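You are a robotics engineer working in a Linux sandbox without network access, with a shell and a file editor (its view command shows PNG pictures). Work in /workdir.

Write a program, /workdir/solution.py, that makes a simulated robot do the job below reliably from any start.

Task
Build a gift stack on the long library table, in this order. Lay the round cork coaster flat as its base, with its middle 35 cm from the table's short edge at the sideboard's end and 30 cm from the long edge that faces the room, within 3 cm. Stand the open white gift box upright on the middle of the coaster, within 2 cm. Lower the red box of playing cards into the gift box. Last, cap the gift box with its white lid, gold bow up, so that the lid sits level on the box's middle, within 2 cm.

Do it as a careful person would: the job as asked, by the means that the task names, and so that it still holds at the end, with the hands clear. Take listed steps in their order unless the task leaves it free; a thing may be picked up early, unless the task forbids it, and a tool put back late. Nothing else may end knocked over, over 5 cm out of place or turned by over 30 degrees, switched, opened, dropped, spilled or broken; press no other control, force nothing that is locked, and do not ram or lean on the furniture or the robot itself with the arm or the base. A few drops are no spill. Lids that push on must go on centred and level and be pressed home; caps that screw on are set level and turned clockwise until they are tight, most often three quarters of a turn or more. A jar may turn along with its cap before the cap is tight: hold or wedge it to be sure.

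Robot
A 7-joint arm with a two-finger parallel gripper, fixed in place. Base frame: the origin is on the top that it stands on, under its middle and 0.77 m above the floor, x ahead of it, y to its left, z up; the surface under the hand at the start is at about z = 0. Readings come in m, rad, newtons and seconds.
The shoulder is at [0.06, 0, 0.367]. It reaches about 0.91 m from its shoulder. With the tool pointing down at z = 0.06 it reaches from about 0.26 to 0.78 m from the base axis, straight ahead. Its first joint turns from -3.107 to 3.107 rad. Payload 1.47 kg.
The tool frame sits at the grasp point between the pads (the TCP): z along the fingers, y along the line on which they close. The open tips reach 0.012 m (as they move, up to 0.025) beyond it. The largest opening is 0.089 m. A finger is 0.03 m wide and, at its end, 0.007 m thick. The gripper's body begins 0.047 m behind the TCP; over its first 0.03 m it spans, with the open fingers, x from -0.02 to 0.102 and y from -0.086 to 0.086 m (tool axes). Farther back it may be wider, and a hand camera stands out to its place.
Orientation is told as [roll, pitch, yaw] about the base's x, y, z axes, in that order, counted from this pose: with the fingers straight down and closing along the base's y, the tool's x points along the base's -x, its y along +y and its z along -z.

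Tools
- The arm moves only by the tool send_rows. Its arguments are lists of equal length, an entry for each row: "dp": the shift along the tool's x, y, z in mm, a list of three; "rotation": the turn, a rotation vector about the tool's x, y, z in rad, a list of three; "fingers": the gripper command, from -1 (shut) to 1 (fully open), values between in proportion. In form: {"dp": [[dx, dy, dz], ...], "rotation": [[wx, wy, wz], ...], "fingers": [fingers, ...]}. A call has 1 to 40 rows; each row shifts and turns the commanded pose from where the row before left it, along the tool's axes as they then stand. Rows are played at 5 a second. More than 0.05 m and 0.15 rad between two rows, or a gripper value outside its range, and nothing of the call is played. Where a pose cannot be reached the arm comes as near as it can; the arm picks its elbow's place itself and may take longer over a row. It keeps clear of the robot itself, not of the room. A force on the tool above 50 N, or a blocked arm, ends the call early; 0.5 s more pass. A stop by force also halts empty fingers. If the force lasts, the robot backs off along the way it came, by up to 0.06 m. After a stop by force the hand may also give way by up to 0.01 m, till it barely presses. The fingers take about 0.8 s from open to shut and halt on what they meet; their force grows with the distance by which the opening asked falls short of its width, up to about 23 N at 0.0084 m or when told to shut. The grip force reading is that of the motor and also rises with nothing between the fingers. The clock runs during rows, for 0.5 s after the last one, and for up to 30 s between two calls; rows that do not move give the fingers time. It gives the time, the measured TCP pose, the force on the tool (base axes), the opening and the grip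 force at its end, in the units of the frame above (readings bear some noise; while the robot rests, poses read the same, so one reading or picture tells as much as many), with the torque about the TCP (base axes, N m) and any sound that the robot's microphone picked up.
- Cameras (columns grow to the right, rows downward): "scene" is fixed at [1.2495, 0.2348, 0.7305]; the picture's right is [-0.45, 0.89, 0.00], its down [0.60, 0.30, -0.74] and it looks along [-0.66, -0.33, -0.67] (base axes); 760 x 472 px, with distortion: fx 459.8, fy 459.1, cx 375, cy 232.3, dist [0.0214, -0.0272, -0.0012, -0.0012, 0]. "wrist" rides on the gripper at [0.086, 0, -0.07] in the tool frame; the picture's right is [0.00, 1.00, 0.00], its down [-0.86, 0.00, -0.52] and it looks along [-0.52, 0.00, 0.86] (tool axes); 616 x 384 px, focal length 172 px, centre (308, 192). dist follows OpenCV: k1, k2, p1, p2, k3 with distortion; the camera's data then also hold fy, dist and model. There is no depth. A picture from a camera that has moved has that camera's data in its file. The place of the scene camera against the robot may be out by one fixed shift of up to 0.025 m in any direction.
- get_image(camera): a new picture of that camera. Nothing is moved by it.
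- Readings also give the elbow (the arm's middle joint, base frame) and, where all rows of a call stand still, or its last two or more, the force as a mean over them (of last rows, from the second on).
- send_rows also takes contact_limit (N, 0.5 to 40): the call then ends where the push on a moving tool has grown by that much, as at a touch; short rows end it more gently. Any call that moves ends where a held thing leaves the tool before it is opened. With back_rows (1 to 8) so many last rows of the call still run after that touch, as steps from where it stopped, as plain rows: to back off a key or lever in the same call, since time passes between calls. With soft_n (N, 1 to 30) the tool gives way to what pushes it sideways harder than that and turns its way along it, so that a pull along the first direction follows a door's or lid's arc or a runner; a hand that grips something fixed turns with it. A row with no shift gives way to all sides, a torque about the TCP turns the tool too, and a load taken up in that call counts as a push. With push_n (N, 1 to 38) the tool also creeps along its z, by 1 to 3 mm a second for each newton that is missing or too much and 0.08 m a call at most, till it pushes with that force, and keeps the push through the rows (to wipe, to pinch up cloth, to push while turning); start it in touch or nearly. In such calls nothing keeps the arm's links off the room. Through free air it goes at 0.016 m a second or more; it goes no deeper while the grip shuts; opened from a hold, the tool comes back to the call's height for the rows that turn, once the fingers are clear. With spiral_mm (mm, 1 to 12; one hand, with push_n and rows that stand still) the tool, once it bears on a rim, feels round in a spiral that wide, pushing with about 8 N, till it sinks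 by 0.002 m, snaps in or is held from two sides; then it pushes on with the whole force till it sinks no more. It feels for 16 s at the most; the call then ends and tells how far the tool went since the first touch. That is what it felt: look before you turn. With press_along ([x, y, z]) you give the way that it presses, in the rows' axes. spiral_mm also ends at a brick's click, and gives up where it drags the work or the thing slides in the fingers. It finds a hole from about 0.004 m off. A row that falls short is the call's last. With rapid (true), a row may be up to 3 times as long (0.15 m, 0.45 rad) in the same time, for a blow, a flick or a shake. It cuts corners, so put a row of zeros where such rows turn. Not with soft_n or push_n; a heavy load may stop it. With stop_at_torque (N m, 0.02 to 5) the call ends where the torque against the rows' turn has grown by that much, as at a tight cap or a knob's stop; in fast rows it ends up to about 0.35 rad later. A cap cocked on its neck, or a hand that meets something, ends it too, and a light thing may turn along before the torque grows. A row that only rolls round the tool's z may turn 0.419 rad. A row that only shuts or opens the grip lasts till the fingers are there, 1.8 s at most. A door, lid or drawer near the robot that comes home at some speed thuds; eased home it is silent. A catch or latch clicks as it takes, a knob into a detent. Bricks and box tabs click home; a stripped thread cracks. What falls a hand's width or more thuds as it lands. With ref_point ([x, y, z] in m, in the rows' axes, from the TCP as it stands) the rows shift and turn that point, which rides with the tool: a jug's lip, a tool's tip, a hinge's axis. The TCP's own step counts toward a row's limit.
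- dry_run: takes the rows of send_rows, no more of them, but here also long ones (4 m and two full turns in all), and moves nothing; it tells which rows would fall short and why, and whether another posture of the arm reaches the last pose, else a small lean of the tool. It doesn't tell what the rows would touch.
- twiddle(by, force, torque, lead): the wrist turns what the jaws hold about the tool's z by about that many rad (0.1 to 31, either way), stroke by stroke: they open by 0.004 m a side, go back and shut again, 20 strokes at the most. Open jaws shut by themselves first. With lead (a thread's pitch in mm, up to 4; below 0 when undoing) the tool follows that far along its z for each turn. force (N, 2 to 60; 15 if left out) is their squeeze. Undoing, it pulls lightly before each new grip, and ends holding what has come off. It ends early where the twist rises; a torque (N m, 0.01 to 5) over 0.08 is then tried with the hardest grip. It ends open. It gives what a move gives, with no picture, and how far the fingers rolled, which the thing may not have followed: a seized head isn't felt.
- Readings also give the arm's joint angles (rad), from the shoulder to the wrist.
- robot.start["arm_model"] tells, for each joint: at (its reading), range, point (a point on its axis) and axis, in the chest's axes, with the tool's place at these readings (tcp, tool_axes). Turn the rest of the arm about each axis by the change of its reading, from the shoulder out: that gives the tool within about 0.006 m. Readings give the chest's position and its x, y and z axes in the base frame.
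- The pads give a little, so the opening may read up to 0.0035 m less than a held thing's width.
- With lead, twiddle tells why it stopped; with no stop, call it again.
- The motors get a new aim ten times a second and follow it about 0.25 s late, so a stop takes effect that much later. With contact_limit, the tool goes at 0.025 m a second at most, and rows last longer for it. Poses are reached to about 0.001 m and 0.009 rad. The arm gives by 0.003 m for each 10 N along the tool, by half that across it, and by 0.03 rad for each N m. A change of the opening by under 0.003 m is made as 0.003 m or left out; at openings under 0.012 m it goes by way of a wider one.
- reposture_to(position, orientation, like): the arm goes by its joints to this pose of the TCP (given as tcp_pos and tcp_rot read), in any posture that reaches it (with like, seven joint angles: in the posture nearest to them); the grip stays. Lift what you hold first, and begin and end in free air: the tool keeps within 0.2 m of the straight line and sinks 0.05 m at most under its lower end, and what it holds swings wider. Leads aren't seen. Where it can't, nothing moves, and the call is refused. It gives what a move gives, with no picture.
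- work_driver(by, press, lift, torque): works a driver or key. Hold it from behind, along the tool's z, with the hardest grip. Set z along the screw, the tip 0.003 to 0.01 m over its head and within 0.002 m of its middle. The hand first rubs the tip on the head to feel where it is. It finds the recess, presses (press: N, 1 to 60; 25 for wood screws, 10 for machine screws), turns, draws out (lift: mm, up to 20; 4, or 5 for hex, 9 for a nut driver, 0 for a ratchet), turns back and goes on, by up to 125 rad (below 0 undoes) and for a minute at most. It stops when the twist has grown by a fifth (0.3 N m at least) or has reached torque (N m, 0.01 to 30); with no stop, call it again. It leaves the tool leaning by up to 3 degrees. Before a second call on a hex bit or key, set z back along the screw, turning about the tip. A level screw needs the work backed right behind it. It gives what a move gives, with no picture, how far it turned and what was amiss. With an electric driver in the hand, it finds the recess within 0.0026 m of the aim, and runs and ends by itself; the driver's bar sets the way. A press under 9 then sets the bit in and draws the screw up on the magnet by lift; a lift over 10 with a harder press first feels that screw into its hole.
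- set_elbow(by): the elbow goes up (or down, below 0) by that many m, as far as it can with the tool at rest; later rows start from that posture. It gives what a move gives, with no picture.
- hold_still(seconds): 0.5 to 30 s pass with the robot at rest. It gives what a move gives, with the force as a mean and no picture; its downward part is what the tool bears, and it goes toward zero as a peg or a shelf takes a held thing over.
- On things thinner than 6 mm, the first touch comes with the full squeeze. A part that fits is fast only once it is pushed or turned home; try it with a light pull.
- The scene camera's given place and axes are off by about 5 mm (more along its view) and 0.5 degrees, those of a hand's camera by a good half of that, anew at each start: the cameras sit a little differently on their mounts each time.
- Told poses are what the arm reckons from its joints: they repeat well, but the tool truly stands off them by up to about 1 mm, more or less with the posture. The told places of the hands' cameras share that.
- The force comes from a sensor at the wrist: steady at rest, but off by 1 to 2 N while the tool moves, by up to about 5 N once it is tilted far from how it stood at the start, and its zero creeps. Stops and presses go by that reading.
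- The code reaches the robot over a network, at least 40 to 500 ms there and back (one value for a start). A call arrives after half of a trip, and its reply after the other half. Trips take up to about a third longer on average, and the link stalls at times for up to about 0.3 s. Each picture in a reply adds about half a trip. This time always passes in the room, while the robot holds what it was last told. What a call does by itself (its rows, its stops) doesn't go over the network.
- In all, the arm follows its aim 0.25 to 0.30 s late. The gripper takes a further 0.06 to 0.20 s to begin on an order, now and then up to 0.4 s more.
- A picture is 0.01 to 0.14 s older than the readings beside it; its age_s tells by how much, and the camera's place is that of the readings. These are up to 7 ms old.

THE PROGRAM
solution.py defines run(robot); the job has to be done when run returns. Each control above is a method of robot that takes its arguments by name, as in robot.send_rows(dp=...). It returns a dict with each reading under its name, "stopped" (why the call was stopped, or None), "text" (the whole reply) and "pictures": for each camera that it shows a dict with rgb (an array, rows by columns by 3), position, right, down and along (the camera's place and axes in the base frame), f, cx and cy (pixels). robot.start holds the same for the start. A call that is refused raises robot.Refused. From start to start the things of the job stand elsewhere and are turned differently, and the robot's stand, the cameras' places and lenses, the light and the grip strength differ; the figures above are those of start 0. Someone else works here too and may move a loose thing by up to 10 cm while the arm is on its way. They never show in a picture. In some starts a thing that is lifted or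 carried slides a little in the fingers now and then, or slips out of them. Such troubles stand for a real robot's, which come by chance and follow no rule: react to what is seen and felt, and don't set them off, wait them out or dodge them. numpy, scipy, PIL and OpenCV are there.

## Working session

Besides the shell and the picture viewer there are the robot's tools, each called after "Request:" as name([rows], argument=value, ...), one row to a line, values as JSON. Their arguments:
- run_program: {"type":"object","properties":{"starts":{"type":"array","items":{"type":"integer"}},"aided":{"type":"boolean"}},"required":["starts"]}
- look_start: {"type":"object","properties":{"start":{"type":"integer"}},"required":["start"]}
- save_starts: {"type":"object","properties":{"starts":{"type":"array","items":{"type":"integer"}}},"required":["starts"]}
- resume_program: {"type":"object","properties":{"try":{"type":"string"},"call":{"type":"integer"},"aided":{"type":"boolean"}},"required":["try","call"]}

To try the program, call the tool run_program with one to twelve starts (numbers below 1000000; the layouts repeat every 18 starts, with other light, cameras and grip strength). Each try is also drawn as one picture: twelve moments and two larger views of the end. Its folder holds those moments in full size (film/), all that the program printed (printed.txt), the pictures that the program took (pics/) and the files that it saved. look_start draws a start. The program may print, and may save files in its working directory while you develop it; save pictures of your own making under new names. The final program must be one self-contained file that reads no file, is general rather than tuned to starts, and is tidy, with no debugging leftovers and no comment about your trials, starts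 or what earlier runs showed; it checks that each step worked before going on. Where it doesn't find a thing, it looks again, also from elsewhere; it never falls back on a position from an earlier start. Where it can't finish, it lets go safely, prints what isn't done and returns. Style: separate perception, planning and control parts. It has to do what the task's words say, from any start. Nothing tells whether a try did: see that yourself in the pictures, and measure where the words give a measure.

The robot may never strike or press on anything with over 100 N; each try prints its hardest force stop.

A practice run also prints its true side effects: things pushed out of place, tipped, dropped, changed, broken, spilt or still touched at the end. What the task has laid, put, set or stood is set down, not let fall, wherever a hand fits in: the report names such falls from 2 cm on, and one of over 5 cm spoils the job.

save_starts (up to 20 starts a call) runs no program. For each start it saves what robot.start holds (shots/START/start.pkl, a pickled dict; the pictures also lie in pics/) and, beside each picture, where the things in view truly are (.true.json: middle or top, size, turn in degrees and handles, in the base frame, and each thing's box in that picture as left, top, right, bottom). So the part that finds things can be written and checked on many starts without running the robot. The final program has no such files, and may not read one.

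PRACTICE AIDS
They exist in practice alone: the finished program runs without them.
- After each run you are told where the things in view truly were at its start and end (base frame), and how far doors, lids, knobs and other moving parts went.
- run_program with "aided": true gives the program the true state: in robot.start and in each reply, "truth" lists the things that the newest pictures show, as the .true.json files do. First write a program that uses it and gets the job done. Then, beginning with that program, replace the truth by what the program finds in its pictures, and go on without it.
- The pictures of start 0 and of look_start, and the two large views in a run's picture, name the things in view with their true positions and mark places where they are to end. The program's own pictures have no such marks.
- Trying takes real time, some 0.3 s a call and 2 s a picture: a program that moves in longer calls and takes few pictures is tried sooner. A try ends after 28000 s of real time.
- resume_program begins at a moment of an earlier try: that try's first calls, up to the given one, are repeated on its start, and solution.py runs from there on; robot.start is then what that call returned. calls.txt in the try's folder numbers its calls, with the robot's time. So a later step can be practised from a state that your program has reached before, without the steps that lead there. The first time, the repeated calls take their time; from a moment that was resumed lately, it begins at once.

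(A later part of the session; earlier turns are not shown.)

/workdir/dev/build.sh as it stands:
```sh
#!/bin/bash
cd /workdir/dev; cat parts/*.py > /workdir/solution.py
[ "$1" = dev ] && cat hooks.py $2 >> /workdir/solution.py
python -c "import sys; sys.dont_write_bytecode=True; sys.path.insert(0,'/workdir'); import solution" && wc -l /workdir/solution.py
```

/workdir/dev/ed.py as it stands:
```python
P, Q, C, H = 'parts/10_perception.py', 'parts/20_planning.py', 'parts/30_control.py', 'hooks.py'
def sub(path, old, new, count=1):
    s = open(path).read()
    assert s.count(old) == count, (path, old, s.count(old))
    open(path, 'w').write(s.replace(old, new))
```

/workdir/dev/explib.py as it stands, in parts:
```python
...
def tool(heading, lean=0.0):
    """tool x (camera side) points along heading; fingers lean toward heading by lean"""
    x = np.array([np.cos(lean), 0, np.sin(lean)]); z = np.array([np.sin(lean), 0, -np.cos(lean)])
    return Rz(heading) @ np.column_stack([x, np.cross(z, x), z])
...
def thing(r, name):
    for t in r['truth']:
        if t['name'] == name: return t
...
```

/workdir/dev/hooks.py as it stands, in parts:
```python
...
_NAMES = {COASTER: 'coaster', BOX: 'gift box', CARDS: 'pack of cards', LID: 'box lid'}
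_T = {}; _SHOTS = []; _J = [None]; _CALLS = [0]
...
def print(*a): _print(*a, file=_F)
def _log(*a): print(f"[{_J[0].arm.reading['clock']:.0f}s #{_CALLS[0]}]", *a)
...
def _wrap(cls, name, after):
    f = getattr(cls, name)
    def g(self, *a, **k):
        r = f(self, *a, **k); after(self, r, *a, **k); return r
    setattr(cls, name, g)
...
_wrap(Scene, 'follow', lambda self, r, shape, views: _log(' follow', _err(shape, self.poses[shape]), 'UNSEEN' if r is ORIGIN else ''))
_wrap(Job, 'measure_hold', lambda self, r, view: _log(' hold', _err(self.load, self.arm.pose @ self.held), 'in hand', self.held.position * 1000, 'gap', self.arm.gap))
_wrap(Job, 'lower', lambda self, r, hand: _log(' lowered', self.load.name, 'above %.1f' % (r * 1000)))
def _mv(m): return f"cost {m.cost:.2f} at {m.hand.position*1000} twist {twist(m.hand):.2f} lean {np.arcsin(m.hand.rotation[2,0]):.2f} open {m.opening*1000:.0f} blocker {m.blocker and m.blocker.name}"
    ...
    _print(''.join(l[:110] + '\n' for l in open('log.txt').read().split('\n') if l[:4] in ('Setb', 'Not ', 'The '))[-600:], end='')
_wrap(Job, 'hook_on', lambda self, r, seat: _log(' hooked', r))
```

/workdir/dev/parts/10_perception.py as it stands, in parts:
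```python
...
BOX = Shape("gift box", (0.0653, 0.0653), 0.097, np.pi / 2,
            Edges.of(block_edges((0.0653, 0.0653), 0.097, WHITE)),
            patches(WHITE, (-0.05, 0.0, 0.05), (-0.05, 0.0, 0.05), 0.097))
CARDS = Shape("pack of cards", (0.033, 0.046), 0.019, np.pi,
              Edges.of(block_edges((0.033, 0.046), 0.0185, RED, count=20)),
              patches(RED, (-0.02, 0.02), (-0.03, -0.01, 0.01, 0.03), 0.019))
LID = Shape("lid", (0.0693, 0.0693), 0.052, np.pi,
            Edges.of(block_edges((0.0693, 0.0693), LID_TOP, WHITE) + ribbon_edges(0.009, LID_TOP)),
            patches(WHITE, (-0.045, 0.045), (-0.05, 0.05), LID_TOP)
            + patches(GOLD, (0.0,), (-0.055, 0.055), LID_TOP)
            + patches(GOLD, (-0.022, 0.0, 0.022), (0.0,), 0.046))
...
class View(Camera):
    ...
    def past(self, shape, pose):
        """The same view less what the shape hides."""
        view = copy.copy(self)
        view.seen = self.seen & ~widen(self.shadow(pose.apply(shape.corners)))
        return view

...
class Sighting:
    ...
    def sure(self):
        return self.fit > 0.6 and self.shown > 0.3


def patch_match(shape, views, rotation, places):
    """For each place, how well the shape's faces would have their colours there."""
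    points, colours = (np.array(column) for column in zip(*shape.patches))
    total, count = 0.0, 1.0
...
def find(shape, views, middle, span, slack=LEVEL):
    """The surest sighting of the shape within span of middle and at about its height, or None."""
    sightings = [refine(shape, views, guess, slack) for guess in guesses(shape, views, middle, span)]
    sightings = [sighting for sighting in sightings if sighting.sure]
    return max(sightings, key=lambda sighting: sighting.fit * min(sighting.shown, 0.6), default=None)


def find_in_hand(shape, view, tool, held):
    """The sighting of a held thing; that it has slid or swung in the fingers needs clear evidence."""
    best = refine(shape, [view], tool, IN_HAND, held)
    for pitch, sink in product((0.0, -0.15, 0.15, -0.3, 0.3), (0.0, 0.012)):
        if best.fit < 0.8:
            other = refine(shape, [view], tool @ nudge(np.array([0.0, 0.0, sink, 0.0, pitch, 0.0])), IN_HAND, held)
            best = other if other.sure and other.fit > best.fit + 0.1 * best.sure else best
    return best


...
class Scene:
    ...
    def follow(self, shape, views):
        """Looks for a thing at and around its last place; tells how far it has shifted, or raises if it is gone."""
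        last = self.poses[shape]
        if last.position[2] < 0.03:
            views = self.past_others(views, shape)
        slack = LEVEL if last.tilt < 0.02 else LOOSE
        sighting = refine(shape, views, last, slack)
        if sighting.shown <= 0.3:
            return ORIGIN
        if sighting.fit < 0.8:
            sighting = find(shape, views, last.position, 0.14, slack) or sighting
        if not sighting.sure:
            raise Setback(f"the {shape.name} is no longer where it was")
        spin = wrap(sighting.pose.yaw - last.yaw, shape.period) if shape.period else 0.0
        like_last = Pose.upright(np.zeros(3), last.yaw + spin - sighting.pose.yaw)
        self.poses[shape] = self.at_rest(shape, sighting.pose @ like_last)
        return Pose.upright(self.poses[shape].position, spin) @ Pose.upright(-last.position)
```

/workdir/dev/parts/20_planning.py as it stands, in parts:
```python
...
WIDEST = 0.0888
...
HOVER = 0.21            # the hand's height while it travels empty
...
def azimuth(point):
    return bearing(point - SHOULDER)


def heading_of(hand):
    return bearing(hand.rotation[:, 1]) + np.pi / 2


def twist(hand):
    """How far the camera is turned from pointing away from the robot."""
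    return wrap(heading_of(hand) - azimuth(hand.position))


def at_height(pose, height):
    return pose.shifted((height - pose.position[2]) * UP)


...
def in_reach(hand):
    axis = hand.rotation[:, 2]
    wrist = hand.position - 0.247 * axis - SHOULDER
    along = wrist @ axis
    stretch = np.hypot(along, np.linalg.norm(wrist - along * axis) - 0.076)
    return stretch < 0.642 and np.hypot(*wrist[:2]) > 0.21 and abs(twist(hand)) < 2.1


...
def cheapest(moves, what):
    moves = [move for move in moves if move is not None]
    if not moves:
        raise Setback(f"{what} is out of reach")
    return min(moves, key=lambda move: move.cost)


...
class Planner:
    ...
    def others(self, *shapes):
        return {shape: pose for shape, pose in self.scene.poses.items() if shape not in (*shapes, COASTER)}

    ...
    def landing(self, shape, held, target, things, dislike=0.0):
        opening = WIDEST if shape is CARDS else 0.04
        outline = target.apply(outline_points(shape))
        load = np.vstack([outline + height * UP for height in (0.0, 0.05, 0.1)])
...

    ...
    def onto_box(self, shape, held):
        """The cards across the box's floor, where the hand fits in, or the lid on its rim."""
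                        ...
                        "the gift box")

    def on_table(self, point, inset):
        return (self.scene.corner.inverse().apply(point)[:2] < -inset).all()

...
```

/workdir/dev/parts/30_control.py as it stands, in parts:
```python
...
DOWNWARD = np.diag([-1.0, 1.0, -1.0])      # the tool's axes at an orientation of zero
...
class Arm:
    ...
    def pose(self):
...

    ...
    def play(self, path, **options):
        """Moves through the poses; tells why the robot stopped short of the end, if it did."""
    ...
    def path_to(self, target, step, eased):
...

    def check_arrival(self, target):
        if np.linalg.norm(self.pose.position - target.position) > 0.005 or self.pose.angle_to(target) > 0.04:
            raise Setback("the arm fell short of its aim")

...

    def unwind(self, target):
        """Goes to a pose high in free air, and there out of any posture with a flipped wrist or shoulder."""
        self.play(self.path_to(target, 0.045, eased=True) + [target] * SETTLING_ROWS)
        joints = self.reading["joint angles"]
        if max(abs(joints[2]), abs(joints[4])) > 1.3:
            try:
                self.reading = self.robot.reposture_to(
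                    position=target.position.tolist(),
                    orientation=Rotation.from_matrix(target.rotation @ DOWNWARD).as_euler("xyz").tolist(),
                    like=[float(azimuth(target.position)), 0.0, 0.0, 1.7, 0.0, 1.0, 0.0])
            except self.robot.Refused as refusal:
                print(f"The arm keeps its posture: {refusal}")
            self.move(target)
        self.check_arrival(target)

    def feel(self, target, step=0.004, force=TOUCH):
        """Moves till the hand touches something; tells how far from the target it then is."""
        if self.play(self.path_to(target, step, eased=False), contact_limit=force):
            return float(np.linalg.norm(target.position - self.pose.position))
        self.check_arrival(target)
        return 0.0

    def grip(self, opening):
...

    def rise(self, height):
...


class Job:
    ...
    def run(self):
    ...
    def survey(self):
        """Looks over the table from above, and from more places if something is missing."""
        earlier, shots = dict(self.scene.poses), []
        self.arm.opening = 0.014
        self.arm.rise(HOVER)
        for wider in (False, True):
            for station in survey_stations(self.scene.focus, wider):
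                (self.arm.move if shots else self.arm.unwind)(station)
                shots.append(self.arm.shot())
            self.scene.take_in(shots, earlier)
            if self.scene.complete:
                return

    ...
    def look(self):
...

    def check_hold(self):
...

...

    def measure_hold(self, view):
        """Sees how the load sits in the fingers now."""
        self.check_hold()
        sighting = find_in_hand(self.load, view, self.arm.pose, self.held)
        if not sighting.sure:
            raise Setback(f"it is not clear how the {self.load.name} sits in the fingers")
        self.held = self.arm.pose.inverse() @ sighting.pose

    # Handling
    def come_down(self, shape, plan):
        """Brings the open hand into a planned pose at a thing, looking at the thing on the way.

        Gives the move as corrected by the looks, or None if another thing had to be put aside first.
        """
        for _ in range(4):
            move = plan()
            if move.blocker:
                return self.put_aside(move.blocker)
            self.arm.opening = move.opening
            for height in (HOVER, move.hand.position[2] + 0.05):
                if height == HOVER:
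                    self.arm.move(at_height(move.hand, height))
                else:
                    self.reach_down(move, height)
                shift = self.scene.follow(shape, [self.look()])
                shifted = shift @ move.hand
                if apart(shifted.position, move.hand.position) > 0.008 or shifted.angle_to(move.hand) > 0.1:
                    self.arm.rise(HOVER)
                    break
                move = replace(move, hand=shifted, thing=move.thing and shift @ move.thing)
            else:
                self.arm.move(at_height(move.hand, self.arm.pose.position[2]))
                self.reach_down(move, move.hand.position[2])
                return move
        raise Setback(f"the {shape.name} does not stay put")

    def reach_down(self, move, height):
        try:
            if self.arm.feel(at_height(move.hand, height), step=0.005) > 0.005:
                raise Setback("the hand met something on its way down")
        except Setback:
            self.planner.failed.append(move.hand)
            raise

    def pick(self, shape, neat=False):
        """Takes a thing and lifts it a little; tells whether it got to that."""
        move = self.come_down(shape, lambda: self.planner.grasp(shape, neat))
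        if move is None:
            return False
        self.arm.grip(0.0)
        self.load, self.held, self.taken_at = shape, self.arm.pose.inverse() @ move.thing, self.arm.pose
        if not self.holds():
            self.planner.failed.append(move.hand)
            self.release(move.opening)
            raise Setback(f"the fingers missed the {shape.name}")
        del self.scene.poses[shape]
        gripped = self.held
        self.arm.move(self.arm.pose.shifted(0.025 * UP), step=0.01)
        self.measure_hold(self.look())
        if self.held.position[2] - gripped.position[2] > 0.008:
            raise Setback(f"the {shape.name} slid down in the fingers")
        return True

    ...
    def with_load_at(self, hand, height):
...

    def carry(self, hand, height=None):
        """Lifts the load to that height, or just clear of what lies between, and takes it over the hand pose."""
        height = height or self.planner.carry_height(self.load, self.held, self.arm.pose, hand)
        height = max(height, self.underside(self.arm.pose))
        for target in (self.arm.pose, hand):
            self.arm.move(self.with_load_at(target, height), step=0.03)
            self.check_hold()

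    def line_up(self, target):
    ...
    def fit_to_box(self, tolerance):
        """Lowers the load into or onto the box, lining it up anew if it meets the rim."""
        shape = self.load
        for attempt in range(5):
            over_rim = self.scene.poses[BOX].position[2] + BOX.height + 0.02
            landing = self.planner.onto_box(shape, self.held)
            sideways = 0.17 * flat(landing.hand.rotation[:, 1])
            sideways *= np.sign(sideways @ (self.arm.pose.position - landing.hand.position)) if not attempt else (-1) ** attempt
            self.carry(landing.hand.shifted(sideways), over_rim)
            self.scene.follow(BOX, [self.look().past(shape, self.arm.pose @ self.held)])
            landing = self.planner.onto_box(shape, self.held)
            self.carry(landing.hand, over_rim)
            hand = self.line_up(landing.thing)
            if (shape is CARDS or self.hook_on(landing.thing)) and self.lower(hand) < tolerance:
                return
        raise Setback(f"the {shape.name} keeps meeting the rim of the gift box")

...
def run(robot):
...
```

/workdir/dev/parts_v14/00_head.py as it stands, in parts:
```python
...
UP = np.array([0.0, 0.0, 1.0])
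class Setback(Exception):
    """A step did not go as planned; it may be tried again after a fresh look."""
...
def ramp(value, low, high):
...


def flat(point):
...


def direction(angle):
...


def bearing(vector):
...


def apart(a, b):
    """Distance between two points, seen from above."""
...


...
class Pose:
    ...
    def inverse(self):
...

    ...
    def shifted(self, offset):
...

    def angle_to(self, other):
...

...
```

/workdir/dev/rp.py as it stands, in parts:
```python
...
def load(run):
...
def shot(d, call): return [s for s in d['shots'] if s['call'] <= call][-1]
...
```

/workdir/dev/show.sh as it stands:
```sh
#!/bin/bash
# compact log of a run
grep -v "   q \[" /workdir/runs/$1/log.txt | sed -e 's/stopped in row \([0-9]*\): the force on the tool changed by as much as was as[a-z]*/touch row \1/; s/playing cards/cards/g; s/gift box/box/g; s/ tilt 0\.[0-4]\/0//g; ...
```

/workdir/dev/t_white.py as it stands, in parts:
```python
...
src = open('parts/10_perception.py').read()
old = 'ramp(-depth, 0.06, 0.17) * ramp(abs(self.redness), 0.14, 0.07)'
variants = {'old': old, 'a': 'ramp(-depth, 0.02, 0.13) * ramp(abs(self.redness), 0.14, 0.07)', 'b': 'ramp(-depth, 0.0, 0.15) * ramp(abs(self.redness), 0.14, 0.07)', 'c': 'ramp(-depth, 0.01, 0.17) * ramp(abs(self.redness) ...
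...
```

```bash
cd /workdir/dev; python - <<'EOF'
from ed import *
sub(P, 'ramp(-depth, 0.06, 0.17)', 'ramp(-depth, 0.03, 0.14)')
sub(P, '''    """The sighting of a held thing; that it has slid or swung in the fingers needs clear evidence."""''',
       '''    """How a thing sits in the fingers now; that it has slid or swung far needs clear evidence."""''')
sub(P, '''            best = other if other.sure and other.fit > best.fit + 0.1 * best.sure else best
    return best
''', '''            best = other if other.sure and other.fit > best.fit + 0.1 else best
    return tool.inverse() @ best.pose if best.likely else held
''')
sub(P, '''        return self.fit > 0.6 and self.shown > 0.3
''', '''        return self.fit > 0.6 and self.shown > 0.3

    @property
    def likely(self):
        return self.fit > 0.4 and self.shown > 0.2
''')
sub(P, '''        if sighting.fit < 0.8:
            sighting = find(shape, views, last.position, 0.14, slack) or sighting
        if not sighting.sure:
''', '''        if sighting.fit < 0.8:
            sighting = find(shape, views, last.position, 0.14, slack) or sighting
        if not (sighting.sure or sighting.likely and apart(sighting.pose.position, last.position) < 0.005):
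''')
# planning: staging
sub(Q, '''    def on_table(self, point, inset):''', '''    def beside_box(self, shape, held, now, over_rim):
        """A place next to the box where the load can be raised to its rim and the camera sees past the load."""
        seat = self.onto_box(shape, held)
        ahead = heading_of(seat.hand)
        moves = []
        for angle in np.arange(16) * np.pi / 8:
            spot = flat(seat.thing.position) + (BOX.radius + shape.radius + 0.02) * direction(ahead + angle)
            target = Pose(spot, seat.thing.rotation)
            if self.on_table(spot, shape.radius / 2) and in_reach(target.shifted(over_rim * UP) @ held.inverse()):
                dislike = 8.0 * apart(spot, now.position) + 2.0 * np.cos(angle) ** 2
                moves.append(self.landing(shape, held, target, self.others(shape), dislike))
        return cheapest(moves, "the side of the gift box")

    def on_table(self, point, inset):''')
# control
s = open(C).read()
a = s.index('    def unwind(self'); b = s.index('    def feel(')
s = s[:a] + '''    def swing_to(self, target):
        """Goes to a pose high in free air, and into the plain posture there: elbow up and wrist not flipped."""
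        if self.pose.position[2] < target.position[2] - 0.02:
            self.play(self.path_to(target, 0.045, eased=True))
        try:
            self.reading = self.robot.reposture_to(
                position=target.position.tolist(),
                orientation=Rotation.from_matrix(target.rotation @ DOWNWARD).as_euler("xyz").tolist(),
                like=[float(azimuth(target.position)), 0.0, 0.0, 1.7, 0.0, 1.0, float(-twist(target))])
        except self.robot.Refused as refusal:
            print(f"The arm keeps its posture: {refusal}")
        self.move(target)

''' + s[b:]
open(C, 'w').write(s)
sub(C, '(self.arm.move if shots else self.arm.unwind)(station)', 'self.arm.swing_to(station)')
sub(C, '''        sighting = find_in_hand(self.load, view, self.arm.pose, self.held)
        if not sighting.sure:
            raise Setback(f"it is not clear how the {self.load.name} sits in the fingers")
        self.held = self.arm.pose.inverse() @ sighting.pose
''', '''        self.held = find_in_hand(self.load, self.look(), self.arm.pose, self.held)
''')
sub(C, 'def measure_hold(self, view):', 'def measure_hold(self):')
sub(C, 'self.measure_hold(self.look())', 'self.measure_hold()', 2)
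sub(H, "lambda self, r, view: _log(' hold'", "lambda self, r: _log(' hold'")
s = open(C).read()
a = s.index('            self.arm.opening = move.opening\n'); b = s.index('        raise Setback(f"the {shape.name} does not stay put")')
s = s[:a] + '''            self.arm.opening = move.opening
            self.arm.move(at_height(move.hand, HOVER))
            for above in (0.05, 0.0):
                move = self.corrected(shape, move)
                if move:
                    self.reach_down(move, above)
            if self.corrected(shape, move):
                return move
            self.arm.rise(HOVER)
''' + s[b:]
a = s.index('    def reach_down('); b = s.index('    def pick(')
s = s[:a] + '''    def corrected(self, shape, move):
        """The move as a new look at its thing corrects it, or None if that has been moved."""
        if move is None:
            return None
        shift = self.scene.follow(shape, [self.look()])
        hand = shift @ move.hand
        if apart(hand.position, move.hand.position) > 0.008 or hand.angle_to(move.hand) > 0.1:
            return None
        return replace(move, hand=hand, thing=move.thing and shift @ move.thing)

    def reach_down(self, move, above):
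        try:
            self.arm.move(at_height(move.hand, self.arm.pose.position[2]))
            if self.arm.feel(move.hand.shifted(above * UP), step=0.005) > 0.003:
                raise Setback("the hand met something on its way down")
        except Setback:
            self.planner.failed.append(move.hand)
            raise

''' + s[b:]
a = s.index('        for attempt in range(5):\n            over_rim'); b = s.index('            self.scene.follow(BOX, [self.look().past(')
s = s[:a] + '''        for _ in range(4):
            over_rim = self.scene.poses[BOX].position[2] + BOX.height + 0.02
            beside = self.planner.beside_box(shape, self.held, self.arm.pose @ self.held, over_rim)
            self.carry(beside.hand)
            self.carry(beside.hand, over_rim)
''' + s[b:]
open(C, 'w').write(s)
sub(C, '''        for target in (self.arm.pose, hand):
            self.arm.move(self.with_load_at(target, height), step=0.03)
            self.check_hold()
''', '''        for target in (self.with_load_at(self.arm.pose, height), self.with_load_at(hand, height)):
            if not self.arm.is_at(target):
                self.arm.move(target, step=0.03)
                self.check_hold()
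''')
sub(C, '''    def check_arrival(self, target):
        if np.linalg.norm(self.pose.position - target.position) > 0.005 or self.pose.angle_to(target) > 0.04:
''', '''    def is_at(self, target):
        return np.linalg.norm(self.pose.position - target.position) < 0.005 and self.pose.angle_to(target) < 0.04

    def check_arrival(self, target):
        if not self.is_at(target):
''')
sub(C, '''            print(f"The arm keeps its posture: {refusal}")
        self.move(target)
''', '''            print(f"The arm keeps its posture: {refusal}")
        self.move(target)
''')
sub(H, "_wrap(Job, 'hook_on'", "_wrap(Planner, 'beside_box', lambda self, r, *a: _log(' plan beside', _mv(r)))\n_wrap(Arm, 'swing_to', lambda self, r, t: _log('   q swung'))\n_wrap(Job, 'hook_on'")
EOF
cat > x_drop.py <<'EOF'
# practice only: let the cards and the lid go once near the rim, to get awkward poses to practise on
ROUNDS = 9
def experiment(job):
    rng = np.random.default_rng(int(job.arm.robot.start['pictures']['wrist']['rgb'].sum()) % 100000)
    carry, todo = Job.carry, {CARDS: rng.uniform(0.05, 0.1), LID: rng.uniform(0.03, 0.13)}
    def dropping(self, hand, height=None):
        box = self.scene.poses.get(BOX)
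        if self.load in todo and height and box and apart((hand @ self.held).position, box.position) < 0.02:
            now = (self.arm.pose @ self.held).position; off = todo.pop(self.load)
            carry(self, hand.shifted(off * direction(bearing(now - box.position))), height)
            self.arm.grip(WIDEST); _log('DROPPED', self.load.name, off)
            self.arm.rise(0.27); self.arm.shot(); t = _T.get(_NAMES[self.load]); _log('NOW', t and {k: t[k] for k in t if k not in ('name', 'box', 'size')}, 'box', box.position)
            raise Setback('dropped')
        carry(self, hand, height)
    Job.carry = dropping
    job.run()
EOF
./build.sh dev x_drop.py; python -c "
from rp import *
d=load('015_start40'); s=d['shots'][-1]
for t in s['truth']: print(t)
" | cut -c1-330
```

```text
1397 /workdir/solution.py
{'name': 'coaster', 'centre': [0.601, -0.102, 0.003], 'size': [0.1, 0.1, 0.006], 'yaw': 171.0, 'tilt': 0, 'foot_top_z': [0.0, 0.006]}
{'name': 'left part of the library table', 'top': [0.67, -0.2, 0.0], 'size': [0.52, 0.74], 'yaw': 0.0}
{'name': 'gift box', 'centre': [0.601, -0.103, 0.054], 'size': [0.131, 0.131, 0.097], 'yaw': -15.0, 'tilt': 0, 'foot_top_z': [0.006, 0.103]}
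{'name': 'pack of cards', 'centre': [0.601, -0.103, 0.019], 'size': [0.066, 0.092, 0.019], 'yaw': 31.0, 'tilt': 0, 'foot_top_z': [0.01, 0.029]}
{'name': 'box lid', 'centre': [0.667, -0.246, 0.069], 'size': [0.139, 0.139, 0.052], 'yaw': -8.0, 'tilt': 48, 'foot_top_z': [0.0, 0.139]}
```

Request:
run_program(starts=[45,46,47,48,49,50,51,52,53], aided=true)

```text
start 45: the program ran to its end; ended at 604 s after 290 calls; force stops 0; side effects: gift box lid was dropped, not set down; picture: runs/017_start45/film.png
truly, at the start (base frame, m): coaster middle [0.454, -0.066, 0.003], turned -87.0 degrees; left part of the library table top [0.62, -0.25, 0.0], turned 0.0 degrees; gift box middle [0.792, -0.102, 0.049], turned 86.0 degrees; pack of cards middle [0.388, -0.185, 0.01], turned 86.0 degrees; box lid middle [0.713, -0.292, 0.026], turned 50.0 degrees
truly, at the end (base frame, m): left part of the library table top [0.62, -0.25, 0.0], turned 0.0 degrees; gift box middle [0.555, -0.151, 0.055], turned 60.0 degrees; pack of cards middle [0.56, -0.148, 0.02], turned 106.0 degrees; box lid middle [0.532, -0.276, 0.07], turned -21.0 degrees
truly, parts that move: spray bottle trigger turns from 0 (shut) to 20 (open) degrees: -0 at the start, -0 to -0 on the way, -0 at the end; radio tuning knob turns from 0 (shut) to 270 (open) degrees: 0 at the start, 0 to 0 on the way, 0 at the end; radio volume knob turns from 0 (shut) to 270 (open) degrees: 0 at the start, 0 to 0 on the way, 0 at the end
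Setback: dropped.
Setback: dropped.
Setback: the lid is not in sight.
Not done: the lid is not on the gift box.

start 46: the program ran to its end; ended at 621 s after 266 calls; force stops 0; side effects: none; picture: runs/017_start46/film.png
truly, at the start (base frame, m): coaster middle [0.545, 0.074, 0.003], turned 155.0 degrees; left part of the library table top [0.67, -0.15, 0.0], turned 0.0 degrees; gift box middle [0.755, 0.158, 0.049], turned 41.0 degrees; pack of cards middle [0.672, -0.307, 0.01], turned -131.0 degrees; box lid middle [0.856, -0.067, 0.026], turned -54.0 degrees
truly, at the end (base frame, m): left part of the library table top [0.67, -0.15, 0.0], turned 0.0 degrees; gift box middle [0.596, -0.052, 0.055], turned -15.0 degrees; pack of cards middle [0.596, -0.052, 0.02], turned -150.0 degrees; box lid middle [0.856, -0.067, 0.026], turned -54.0 degrees
truly, parts that move: spray bottle trigger turns from 0 (shut) to 20 (open) degrees: -0 at the start, -0 to -0 on the way, -0 at the end; radio tuning knob turns from 0 (shut) to 270 (open) degrees: 0 at the start, 0 to 0 on the way, 0 at the end; radio volume knob turns from 0 (shut) to 270 (open) degrees: 0 at the start, 0 to 0 on the way, 0 at the end
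Setback: a move was stopped: stopped in row 10: the held thing left the tool; the commanded pose is now the me
Setback: dropped.
Setback: a move was stopped: stopped in row 8: the held thing left the tool; the commanded pose is now the mea
Setback: a move was stopped: stopped in row 5: the held thing left the tool; the commanded pose is now the mea
Not done: the lid is not on the gift box.

start 47: the program ran to its end; ended at 495 s after 267 calls; force stops 0; side effects: gift box lid was dropped, not set down; picture: runs/017_start47/film.png
truly, at the start (base frame, m): coaster middle [0.482, 0.103, 0.003], turned 178.0 degrees; left part of the library table top [0.67, -0.2, 0.0], turned 0.0 degrees; gift box middle [0.746, 0.011, 0.049], turned 167.0 degrees; pack of cards middle [0.549, -0.357, 0.01], turned 149.0 degrees; box lid middle [0.793, -0.217, 0.026], turned -26.0 degrees
truly, at the end (base frame, m): left part of the library table top [0.67, -0.2, 0.0], turned 0.0 degrees; gift box middle [0.601, -0.1, 0.055], turned 75.0 degrees; pack of cards middle [0.568, -0.147, 0.113], turned -150.0 degrees; box lid middle [0.844, -0.224, 0.026], turned 165.0 degrees
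truly, parts that move: spray bottle trigger turns from 0 (shut) to 20 (open) degrees: -0 at the start, -0 to -0 on the way, -0 at the end; radio tuning knob turns from 0 (shut) to 270 (open) degrees: 0 at the start, 0 to 0 on the way, 0 at the end; radio volume knob turns from 0 (shut) to 270 (open) degrees: 0 at the start, 0 to 0 on the way, 0 at the end
Setback: dropped.
Setback: dropped.
Setback: the lid is not in sight.
Setback: the lid is not in sight.
Setback: the lid is not in sight.
Setback: the lid is not in sight.
Setback: the lid is not in sight.
Not done: the lid is not on the gift box.

start 48: the program ran to its end; ended at 507 s after 267 calls; force stops 0; side effects: gift box lid was dropped, not set down; picture: runs/017_start48/film.png
truly, at the start (base frame, m): coaster middle [0.55, 0.14, 0.003], turned 0.0 degrees; left part of the library table top [0.67, -0.15, 0.0], turned 0.0 degrees; gift box middle [0.845, -0.006, 0.049], turned 11.0 degrees; pack of cards middle [0.663, -0.163, 0.01], turned 168.0 degrees; box lid middle [0.811, -0.297, 0.026], turned 174.0 degrees
truly, at the end (base frame, m): left part of the library table top [0.67, -0.15, 0.0], turned 0.0 degrees; gift box middle [0.605, -0.049, 0.055], turned 105.0 degrees; pack of cards middle [0.606, -0.049, 0.02], turned -120.0 degrees; box lid middle [0.663, -0.277, 0.027], turned -168.0 degrees
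truly, parts that move: spray bottle trigger turns from 0 (shut) to 20 (open) degrees: -0 at the start, -0 to -0 on the way, -0 at the end; radio tuning knob turns from 0 (shut) to 270 (open) degrees: 0 at the start, 0 to 0 on the way, 0 at the end; radio volume knob turns from 0 (shut) to 270 (open) degrees: 0 at the start, 0 to 0 on the way, 0 at the end
Setback: dropped.
Setback: a move was stopped: stopped in row 7: the held thing left the tool; the commanded pose is now the mea
Setback: a move was stopped: stopped in row 6: the held thing left the tool; the commanded pose is now the mea
Setback: dropped.
Setback: the lid is not in sight.
Setback: the lid is not in sight.
Not done: the lid is not on the gift box.

start 49: the program ran to its end; ended at 459 s after 243 calls; force stops 0; side effects: none; picture: runs/017_start49/film.png
truly, at the start (base frame, m): coaster middle [0.422, 0.133, 0.003], turned 5.0 degrees; left part of the library table top [0.67, -0.2, 0.0], turned 0.0 degrees; gift box middle [0.786, 0.06, 0.049], turned 106.0 degrees; pack of cards middle [0.607, -0.274, 0.01], turned 3.0 degrees; box lid middle [0.81, -0.319, 0.026], turned 7.0 degrees; jar candle middle [0.2, -0.16, 0.045], turned 180.0 degrees; water bowl middle [0.35, -0.34, 0.034], turned 180.0 degrees; pillar candle middle [0.17, -0.34, 0.06], turned 180.0 degrees; spray bottle trigger middle [0.452, -0.538, 0.225], turned to -0.0 degrees (shut 0.0, open 20.0); door key middle [0.1, -0.22, 0.001], turned 30.0 degrees; spray bottle middle [0.42, -0.52, 0.135], turned 150.0 degrees; bud vase middle [0.04, -0.31, 0.075], turned 180.0 degrees; succulent middle [0.24, -0.5, 0.053], turned 180.0 degrees
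truly, at the end (base frame, m): left part of the library table top [0.67, -0.2, 0.0], turned 0.0 degrees; gift box middle [0.598, -0.104, 0.055], turned 75.0 degrees; pack of cards middle [0.608, -0.168, 0.113], turned 119.0 degrees; box lid middle [0.571, -0.312, 0.026], turned -39.0 degrees
truly, parts that move: spray bottle trigger turns from 0 (shut) to 20 (open) degrees: -0 at the start, -0 to -0 on the way, -0 at the end; radio tuning knob turns from 0 (shut) to 270 (open) degrees: 0 at the start, 0 to 0 on the way, 0 at the end; radio volume knob turns from 0 (shut) to 270 (open) degrees: 0 at the start, 0 to 0 on the way, 0 at the end
Setback: dropped.
Setback: the pack of cards is not in sight.
Setback: the pack of cards is not in sight.
Setback: the pack of cards is not in sight.
Setback: the pack of cards is not in sight.
Setback: the pack of cards is not in sight.
Not done: the lid is not on the gift box.

start 50: the program ran to its end; ended at 569 s after 262 calls; force stops 0; side effects: card deck was dropped, not set down; picture: runs/017_start50/film.png
truly, at the start (base frame, m): coaster middle [0.388, 0.08, 0.003], turned 22.0 degrees; left part of the library table top [0.62, -0.25, 0.0], turned 0.0 degrees; gift box middle [0.779, -0.115, 0.049], turned -73.0 degrees; pack of cards middle [0.492, -0.336, 0.01], turned 158.0 degrees; box lid middle [0.687, -0.332, 0.026], turned -98.0 degrees; jar candle middle [0.15, -0.21, 0.045], turned 180.0 degrees; water bowl middle [0.3, -0.39, 0.034], turned 180.0 degrees
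truly, at the end (base frame, m): left part of the library table top [0.62, -0.25, 0.0], turned 0.0 degrees; gift box middle [0.552, -0.145, 0.055], turned -35.0 degrees; pack of cards middle [0.508, -0.256, 0.033], turned -120.0 degrees; box lid middle [0.687, -0.332, 0.026], turned -98.0 degrees
truly, parts that move: spray bottle trigger turns from 0 (shut) to 20 (open) degrees: -0 at the start, -0 to -0 on the way, -0 at the end; radio tuning knob turns from 0 (shut) to 270 (open) degrees: 0 at the start, 0 to 0 on the way, 0 at the end; radio volume knob turns from 0 (shut) to 270 (open) degrees: 0 at the start, 0 to 0 on the way, 0 at the end
Setback: dropped.
Setback: the pack of cards is not in sight.
Setback: the pack of cards is not in sight.
Setback: the pack of cards is not in sight.
Setback: the pack of cards is not in sight.
Setback: the pack of cards is not in sight.
Setback: the pack of cards is not in sight.
Not done: the cards are not in the gift box; the lid is not on the gift box.

start 51: the program ran to its end; ended at 565 s after 246 calls; force stops 0; side effects: card deck was dropped, not set down; picture: runs/017_start51/film.png
truly, at the start (base frame, m): coaster middle [0.426, 0.51, 0.003], turned 153.0 degrees; left part of the library table top [0.615, 0.261, 0.0], turned 45.0 degrees; gift box middle [0.608, 0.428, 0.049], turned -115.0 degrees; pack of cards middle [0.436, 0.102, 0.01], turned 48.0 degrees; box lid middle [0.828, 0.271, 0.026], turned 64.0 degrees; spray bottle trigger middle [0.7, -0.132, 0.225], turned to -0.0 degrees (shut 0.0, open 20.0); water bowl middle [0.488, -0.064, 0.034], turned -135.0 degrees; pillar candle middle [0.361, -0.191, 0.06], turned -135.0 degrees; spray bottle middle [0.665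, -0.142, 0.135], turned -165.0 degrees; jar candle middle [0.255, -0.042, 0.045], turned -135.0 degrees; succulent middle [0.523, -0.255, 0.053], turned -135.0 degrees; glass vase middle [0.396, -0.368, 0.11], turned -135.0 degrees; door key middle [0.226, -0.155, 0.001], turned 75.0 degrees; bud vase middle [0.247, -0.262, 0.075], turned -135.0 degrees; radio tuning knob middle [0.774, 0.071, 0.056], turned to 0.0 degrees (shut 0.0, open 270.0)
truly, at the end (base frame, m): left part of the library table top [0.615, 0.261, 0.0], turned 45.0 degrees; gift box middle [0.499, 0.286, 0.055], turned -135.0 degrees; pack of cards middle [0.382, 0.289, 0.034], turned -145.0 degrees; box lid middle [0.828, 0.271, 0.026], turned 64.0 degrees
truly, parts that move: spray bottle trigger turns from 0 (shut) to 20 (open) degrees: -0 at the start, -0 to -0 on the way, -0 at the end; radio tuning knob turns from 0 (shut) to 270 (open) degrees: 0 at the start, 0 to 0 on the way, 0 at the end; radio volume knob turns from 0 (shut) to 270 (open) degrees: 0 at the start, 0 to 0 on the way, 0 at the end
Setback: the coaster is no longer where it was.
Setback: dropped.
Setback: the pack of cards is not in sight.
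Setback: the pack of cards is not in sight.
Setback: the pack of cards is not in sight.
Setback: the pack of cards is not in sight.
Setback: the pack of cards is not in sight.
Not done: the cards are not in the gift box; the lid is not on the gift box.

start 52: the program ran to its end; ended at 640 s after 278 calls; force stops 0; side effects: none; picture: runs/017_start52/film.png
truly, at the start (base frame, m): coaster middle [0.437, 0.41, 0.003], turned 15.0 degrees; left part of the library table top [0.615, 0.261, 0.0], turned 45.0 degrees; gift box middle [0.566, 0.583, 0.049], turned 98.0 degrees; pack of cards middle [0.649, 0.083, 0.01], turned -152.0 degrees; box lid middle [0.829, 0.346, 0.026], turned 22.0 degrees; spray bottle trigger middle [0.7, -0.132, 0.225], turned to -0.0 degrees (shut 0.0, open 20.0); water bowl middle [0.488, -0.064, 0.034], turned -135.0 degrees; pillar candle middle [0.361, -0.191, 0.06], turned -135.0 degrees; jar candle middle [0.255, -0.042, 0.045], turned -135.0 degrees; spray bottle middle [0.665, -0.142, 0.135], turned -165.0 degrees; succulent middle [0.523, -0.255, 0.053], turned -135.0 degrees; door key middle [0.226, -0.155, 0.001], turned 75.0 degrees; bud vase middle [0.247, -0.262, 0.075], turned -135.0 degrees
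truly, at the end (base frame, m): left part of the library table top [0.615, 0.261, 0.0], turned 45.0 degrees; gift box middle [0.502, 0.28, 0.055], turned 104.0 degrees; pack of cards middle [0.492, 0.224, 0.113], turned 60.0 degrees; box lid middle [0.674, 0.153, 0.026], turned 30.0 degrees
truly, parts that move: spray bottle trigger turns from 0 (shut) to 20 (open) degrees: -0 at the start, -0 to -0 on the way, -0 at the end; radio tuning knob turns from 0 (shut) to 270 (open) degrees: 0 at the start, 0 to 0 on the way, 0 at the end; radio volume knob turns from 0 (shut) to 270 (open) degrees: 0 at the start, 0 to 0 on the way, 0 at the end
Setback: dropped.
Setback: the gift box is no longer where it was.
Setback: the gift box is no longer where it was.
Setback: the gift box is no longer where it was.
Setback: a move was stopped: stopped in row 5: the held thing left the tool; the commanded pose is now the mea
Setback: the gift box is no longer where it was.
Not done: the lid is not on the gift box.

start 53: the program ran to its end; ended at 522 s after 270 calls; force stops 0; side effects: gift box lid was dropped, not set down; picture: runs/017_start53/film.png
truly, at the start (base frame, m): coaster middle [0.355, -0.036, 0.003], turned -133.0 degrees; left part of the library table top [0.62, -0.25, 0.0], turned 0.0 degrees; gift box middle [0.828, -0.106, 0.049], turned 110.0 degrees; pack of cards middle [0.404, -0.241, 0.01], turned -2.0 degrees; box lid middle [0.773, -0.342, 0.026], turned 10.0 degrees
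truly, at the end (base frame, m): left part of the library table top [0.62, -0.25, 0.0], turned 0.0 degrees; gift box middle [0.546, -0.15, 0.055], turned 75.0 degrees; pack of cards middle [0.51, -0.2, 0.113], turned 31.0 degrees; box lid middle [0.77, -0.261, 0.026], turned 164.0 degrees
truly, parts that move: spray bottle trigger turns from 0 (shut) to 20 (open) degrees: -0 at the start, -0 to -0 on the way, -0 at the end; radio tuning knob turns from 0 (shut) to 270 (open) degrees: 0 at the start, 0 to 0 on the way, 0 at the end; radio volume knob turns from 0 (shut) to 270 (open) degrees: 0 at the start, 0 to 0 on the way, 0 at the end
Setback: dropped.
Setback: dropped.
Setback: the lid is not in sight.
Setback: the lid is not in sight.
Setback: the lid is not in sight.
Setback: the lid is not in sight.
Not done: the lid is not on the gift box.
```

```bash
cd /workdir/dev; for r in ../runs/017_*; do echo "== $r"; grep -E "DROPPED|NOW|CRASH|keeps its" $r/log.txt | cut -c1-190; done
```

```text
== ../runs/017_start45
[253s #115] DROPPED pack of cards 0.06718114645459075
[256s #117] NOW {'centre': [0.453, -0.164, 0.01], 'yaw': 15.0, 'tilt': 0, 'foot_top_z': [0.0, 0.019]} box [ 0.6 -0.1  0. ]
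[514s #237] DROPPED lid 0.11762788285376587
[516s #239] NOW {'centre': [0.532, -0.276, 0.07], 'yaw': -21.0, 'tilt': 49, 'foot_top_z': [0.0, 0.139]} box [ 0.6 -0.1  0. ]
== ../runs/017_start46
[258s #106] DROPPED pack of cards 0.06205917555893557
[261s #108] NOW {'centre': [0.534, -0.139, 0.01], 'yaw': -129.0, 'tilt': 0, 'foot_top_z': [0.0, 0.019]} box [ 0.6 -0.1  0. ]
== ../runs/017_start47
[188s #87] DROPPED pack of cards 0.058318813090371464
[191s #89] NOW {'centre': [0.568, -0.147, 0.113], 'yaw': -150.0, 'tilt': 0, 'foot_top_z': [0.103, 0.122]} box [ 0.6 -0.1  0. ]
[243s #118] DROPPED lid 0.11603651855615084
[245s #120] NOW {'centre': [0.844, -0.224, 0.026], 'yaw': 165.0, 'tilt': 180, 'foot_top_z': [0.0, 0.053]} box [ 0.6 -0.1  0. ]
== ../runs/017_start48
[172s #80] DROPPED pack of cards 0.07459476147997321
[174s #82] NOW {'centre': [0.679, -0.244, 0.01], 'yaw': -164.0, 'tilt': 180, 'foot_top_z': [0.0, 0.019]} box [ 0.6 -0.   0. ]
[383s #190] DROPPED lid 0.0945072087067373
[385s #192] NOW {'centre': [0.663, -0.277, 0.027], 'yaw': -168.0, 'tilt': 160, 'foot_top_z': [-0.021, 0.076]} box [ 0.6 -0.   0. ]
== ../runs/017_start49
[167s #79] DROPPED pack of cards 0.06736761448936095
[169s #81] NOW {'centre': [0.608, -0.168, 0.113], 'yaw': 119.0, 'tilt': 0, 'foot_top_z': [0.103, 0.122]} box [ 0.6 -0.1  0. ]
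== ../runs/017_start50
[218s #89] DROPPED pack of cards 0.07252043244764057
[220s #91] NOW {'centre': [0.508, -0.256, 0.033], 'yaw': -120.0, 'tilt': 90, 'foot_top_z': [0.0, 0.066]} box [ 0.6 -0.1  0. ]
== ../runs/017_start51
[242s #97] DROPPED pack of cards 0.06183557648147605
[244s #99] NOW {'centre': [0.382, 0.289, 0.034], 'yaw': -145.0, 'tilt': 73, 'foot_top_z': [0.0, 0.069]} box [0.5 0.3 0. ]
== ../runs/017_start52
[198s #85] DROPPED pack of cards 0.059346645994382864
[200s #87] NOW {'centre': [0.491, 0.224, 0.113], 'yaw': 61.0, 'tilt': 0, 'foot_top_z': [0.103, 0.122]} box [0.5 0.3 0. ]
== ../runs/017_start53
[175s #78] DROPPED pack of cards 0.06006693923740457
[177s #80] NOW {'centre': [0.51, -0.2, 0.113], 'yaw': 31.0, 'tilt': 0, 'foot_top_z': [0.103, 0.122]} box [ 0.5 -0.2  0. ]
[304s #145] DROPPED lid 0.09414790150754941
[306s #147] NOW {'centre': [0.77, -0.261, 0.026], 'yaw': 164.0, 'tilt': 180, 'foot_top_z': [0.0, 0.052]} box [ 0.5 -0.1  0. ]
```

```bash
cd /workdir/dev; for s in 46 48 52; do echo "== $s"; ./show.sh 017_start$s 150 | sed -e 's/pack of //; s/stop stopped in//; s/the held thing left the tool; the commanded pose is/LEFT/' | grep -B4 LEFT | grep -E "LEFT|hold|plan grasp|parking|beside" ; done; grep -c "swung" ../runs/017_start45/log.txt; sed -n 1,8p ../runs/017_start45/calls.txt; grep "   q \[" ../runs/017_start45/log.txt | sed -n 1,4p | cut -c1-130;  python - <<'EOF'
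import re, glob, numpy as np
for f in sorted(glob.glob('/workdir/runs/01[57]_*/log.txt')):
    q = np.array([eval(m) for m in re.findall(r'q (\[[^\]]*\])', open(f).read())]); print(f[14:25], 'max|q3| %.1f |q5| %.1f' % (abs(q[:, 2]).max(), abs(q[:, 4]).max()), end='; ')
EOF
```

```text
== 46
[183s #74] hold cards err [0.8 -0.2 -0.9] 0.1d tilt 1.0/0 in hand [2.1 -0.5 27.6] gap 0.066
[183s #74] plan beside cost 2.22 at [490.6 -184.7 27.5] twist -0.65 lean 0.01 open 89 
[189s #76]  row 10: LEFT z 0.0564 F [-0.3, 0.0, -0.4] M [0.0, -0.03, -0.02] gap 0.0005
Setback: a move was stopped: stopped in row 10: LEFT now the measured one.
[384s #162] hold cards err [1.1 -0.3 -1.3] 0.9d tilt 0.7/0 in hand [-6.9 -0.3 27.6] gap 0.066
[384s #162] plan parking cost 0.58 at [398.3 -118.2 28.4] twist 0.00 lean 0.30 open 89 
[389s #164]  row 8: LEFT z 0.0583 F [-0.1, 0.1, -0.4] M [-0.02, -0.04, 0.0] gap 0.0
Setback: a move was stopped: stopped in row 8: LEFT now the measured one.
[509s #217] hold cards err [-0.4 0.7 -1.5] 0.5d tilt 0.7/0 in hand [-0.9 -0.7 26.9] gap 0.066
[509s #217] plan beside cost 0.87 at [427.7 -74.1 26.8] twist -0.85 lean 0.01 open 89 
[516s #220]  row 5: LEFT z 0.1472 F [0.2, 0.0, -0.2] M [0.0, 0.01, -0.01] gap 0.0553
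Setback: a move was stopped: stopped in row 5: LEFT now the measured one.
== 48
[283s #138] hold lid err [0.6 -0.9 -0.4] -0.7d tilt 0.4/1 in hand [-31.7 0.8 53.2] gap 0.0179
[283s #138] plan parking cost 0.51 at [769.2 -201.1 60.6] twist 0.01 lean 0.75 open 40 
[286s #139]  row 7: LEFT z 0.1908 F [-0.6, 0.2, 0.0] M [-0.05, -0.09, -0.06] gap 0.0
Setback: a move was stopped: stopped in row 7: LEFT now the measured one.
[305s #151] plan grasp lid cost 4.82 at [783. -297.9 59.9] twist -0.00 lean 0.36 open 46 
[328s #161]  row 6: LEFT z 0.0853 F [-0.3, 0.2, 0.2] M [-0.04, -0.03, -0.05] gap 0.0
Setback: a move was stopped: stopped in row 6: LEFT now the measured one.
== 52
[540s #233] hold lid err [-0.1 -1. 0.6] -0.3d in hand [-7. 1. 55.9] gap 0.0179
[540s #233] plan beside cost 0.80 at [647.8 130.6 56.3] twist 0.16 lean 0.12 open 40 
[544s #235]  row 5: LEFT z 0.1364 F [-0.3, 0.0, -0.6] M [-0.01, -0.04, 0.01] gap 0.0
Setback: a move was stopped: stopped in row 5: LEFT now the measured one.
40
1 4.0 s reposture_to
2 5.5 s send_rows
3 5.8 s get_image
4 8.3 s reposture_to
5 9.7 s send_rows
6 10.0 s get_image
7 14.6 s reposture_to
8 16.0 s send_rows
[6s #2]    q [0.2, -0.48, -0.7, 2.48, -0.58, 0.58, 0.42] [ 457.6 -230.6  360. ] twist 0.00 lean 0.50 gap 0.0137
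[10s #5]    q [-0.97, 0.08, -0.01, 1.85, -0.0, 1.21, 1.5] [ 339.8 -414.4  360.7] twist -1.50 lean 0.01 gap 0.0137
[16s #8]    q [-0.37, 0.08, 0.15, 1.85, -0.01, 1.21, -1.49] [ 547.4 -111.4  359.7] twist 1.50 lean 0.00 gap 0.0137
[31s #10]    q [-0.36, -0.24, 0.32, 2.66, 0.11, 0.72, 0.61] [402.4 -16.8 210.1] twist -0.69 lean 0.00 gap 0.0547
015_start36 max|q3| 1.3 |q5| 1.0; 015_start37 max|q3| 3.0 |q5| 1.8; 015_start38 max|q3| 2.0 |q5| 1.2; 015_start39 max|q3| 0.6 |q5| 0.3; 015_start40 max|q3| 2.4 |q5| 1.1; 015_start41 max|q3| 1.2 |q5| 2.5; 015_start42 max|q3| 2.0 |q5| 1.3; 015_start43 max|q3| 2.5 |q5| 1.5; 015_start44 max|q3| 2.5 |q5| 1.3; 017_start45 max|q3| 2.2 |q5| 2.3; 017_start46 max|q3| 0.7 |q5| 0.6; 017_start47 max|q3| 0.7 |q5| 0.6; 017_start48 max|q3| 0.5 |q5| 0.9; 017_start49 max|q3| 1.6 |q5| 2.1; 017_start50 max|q3| 0.7 |q5| 1.0; 017_start51 max|q3| 0.7 |q5| 0.6; 017_start52 max|q3| 1.2 |q5| 1.0; 017_start53 max|q3| 0.7 |q5| 1.1; 
```

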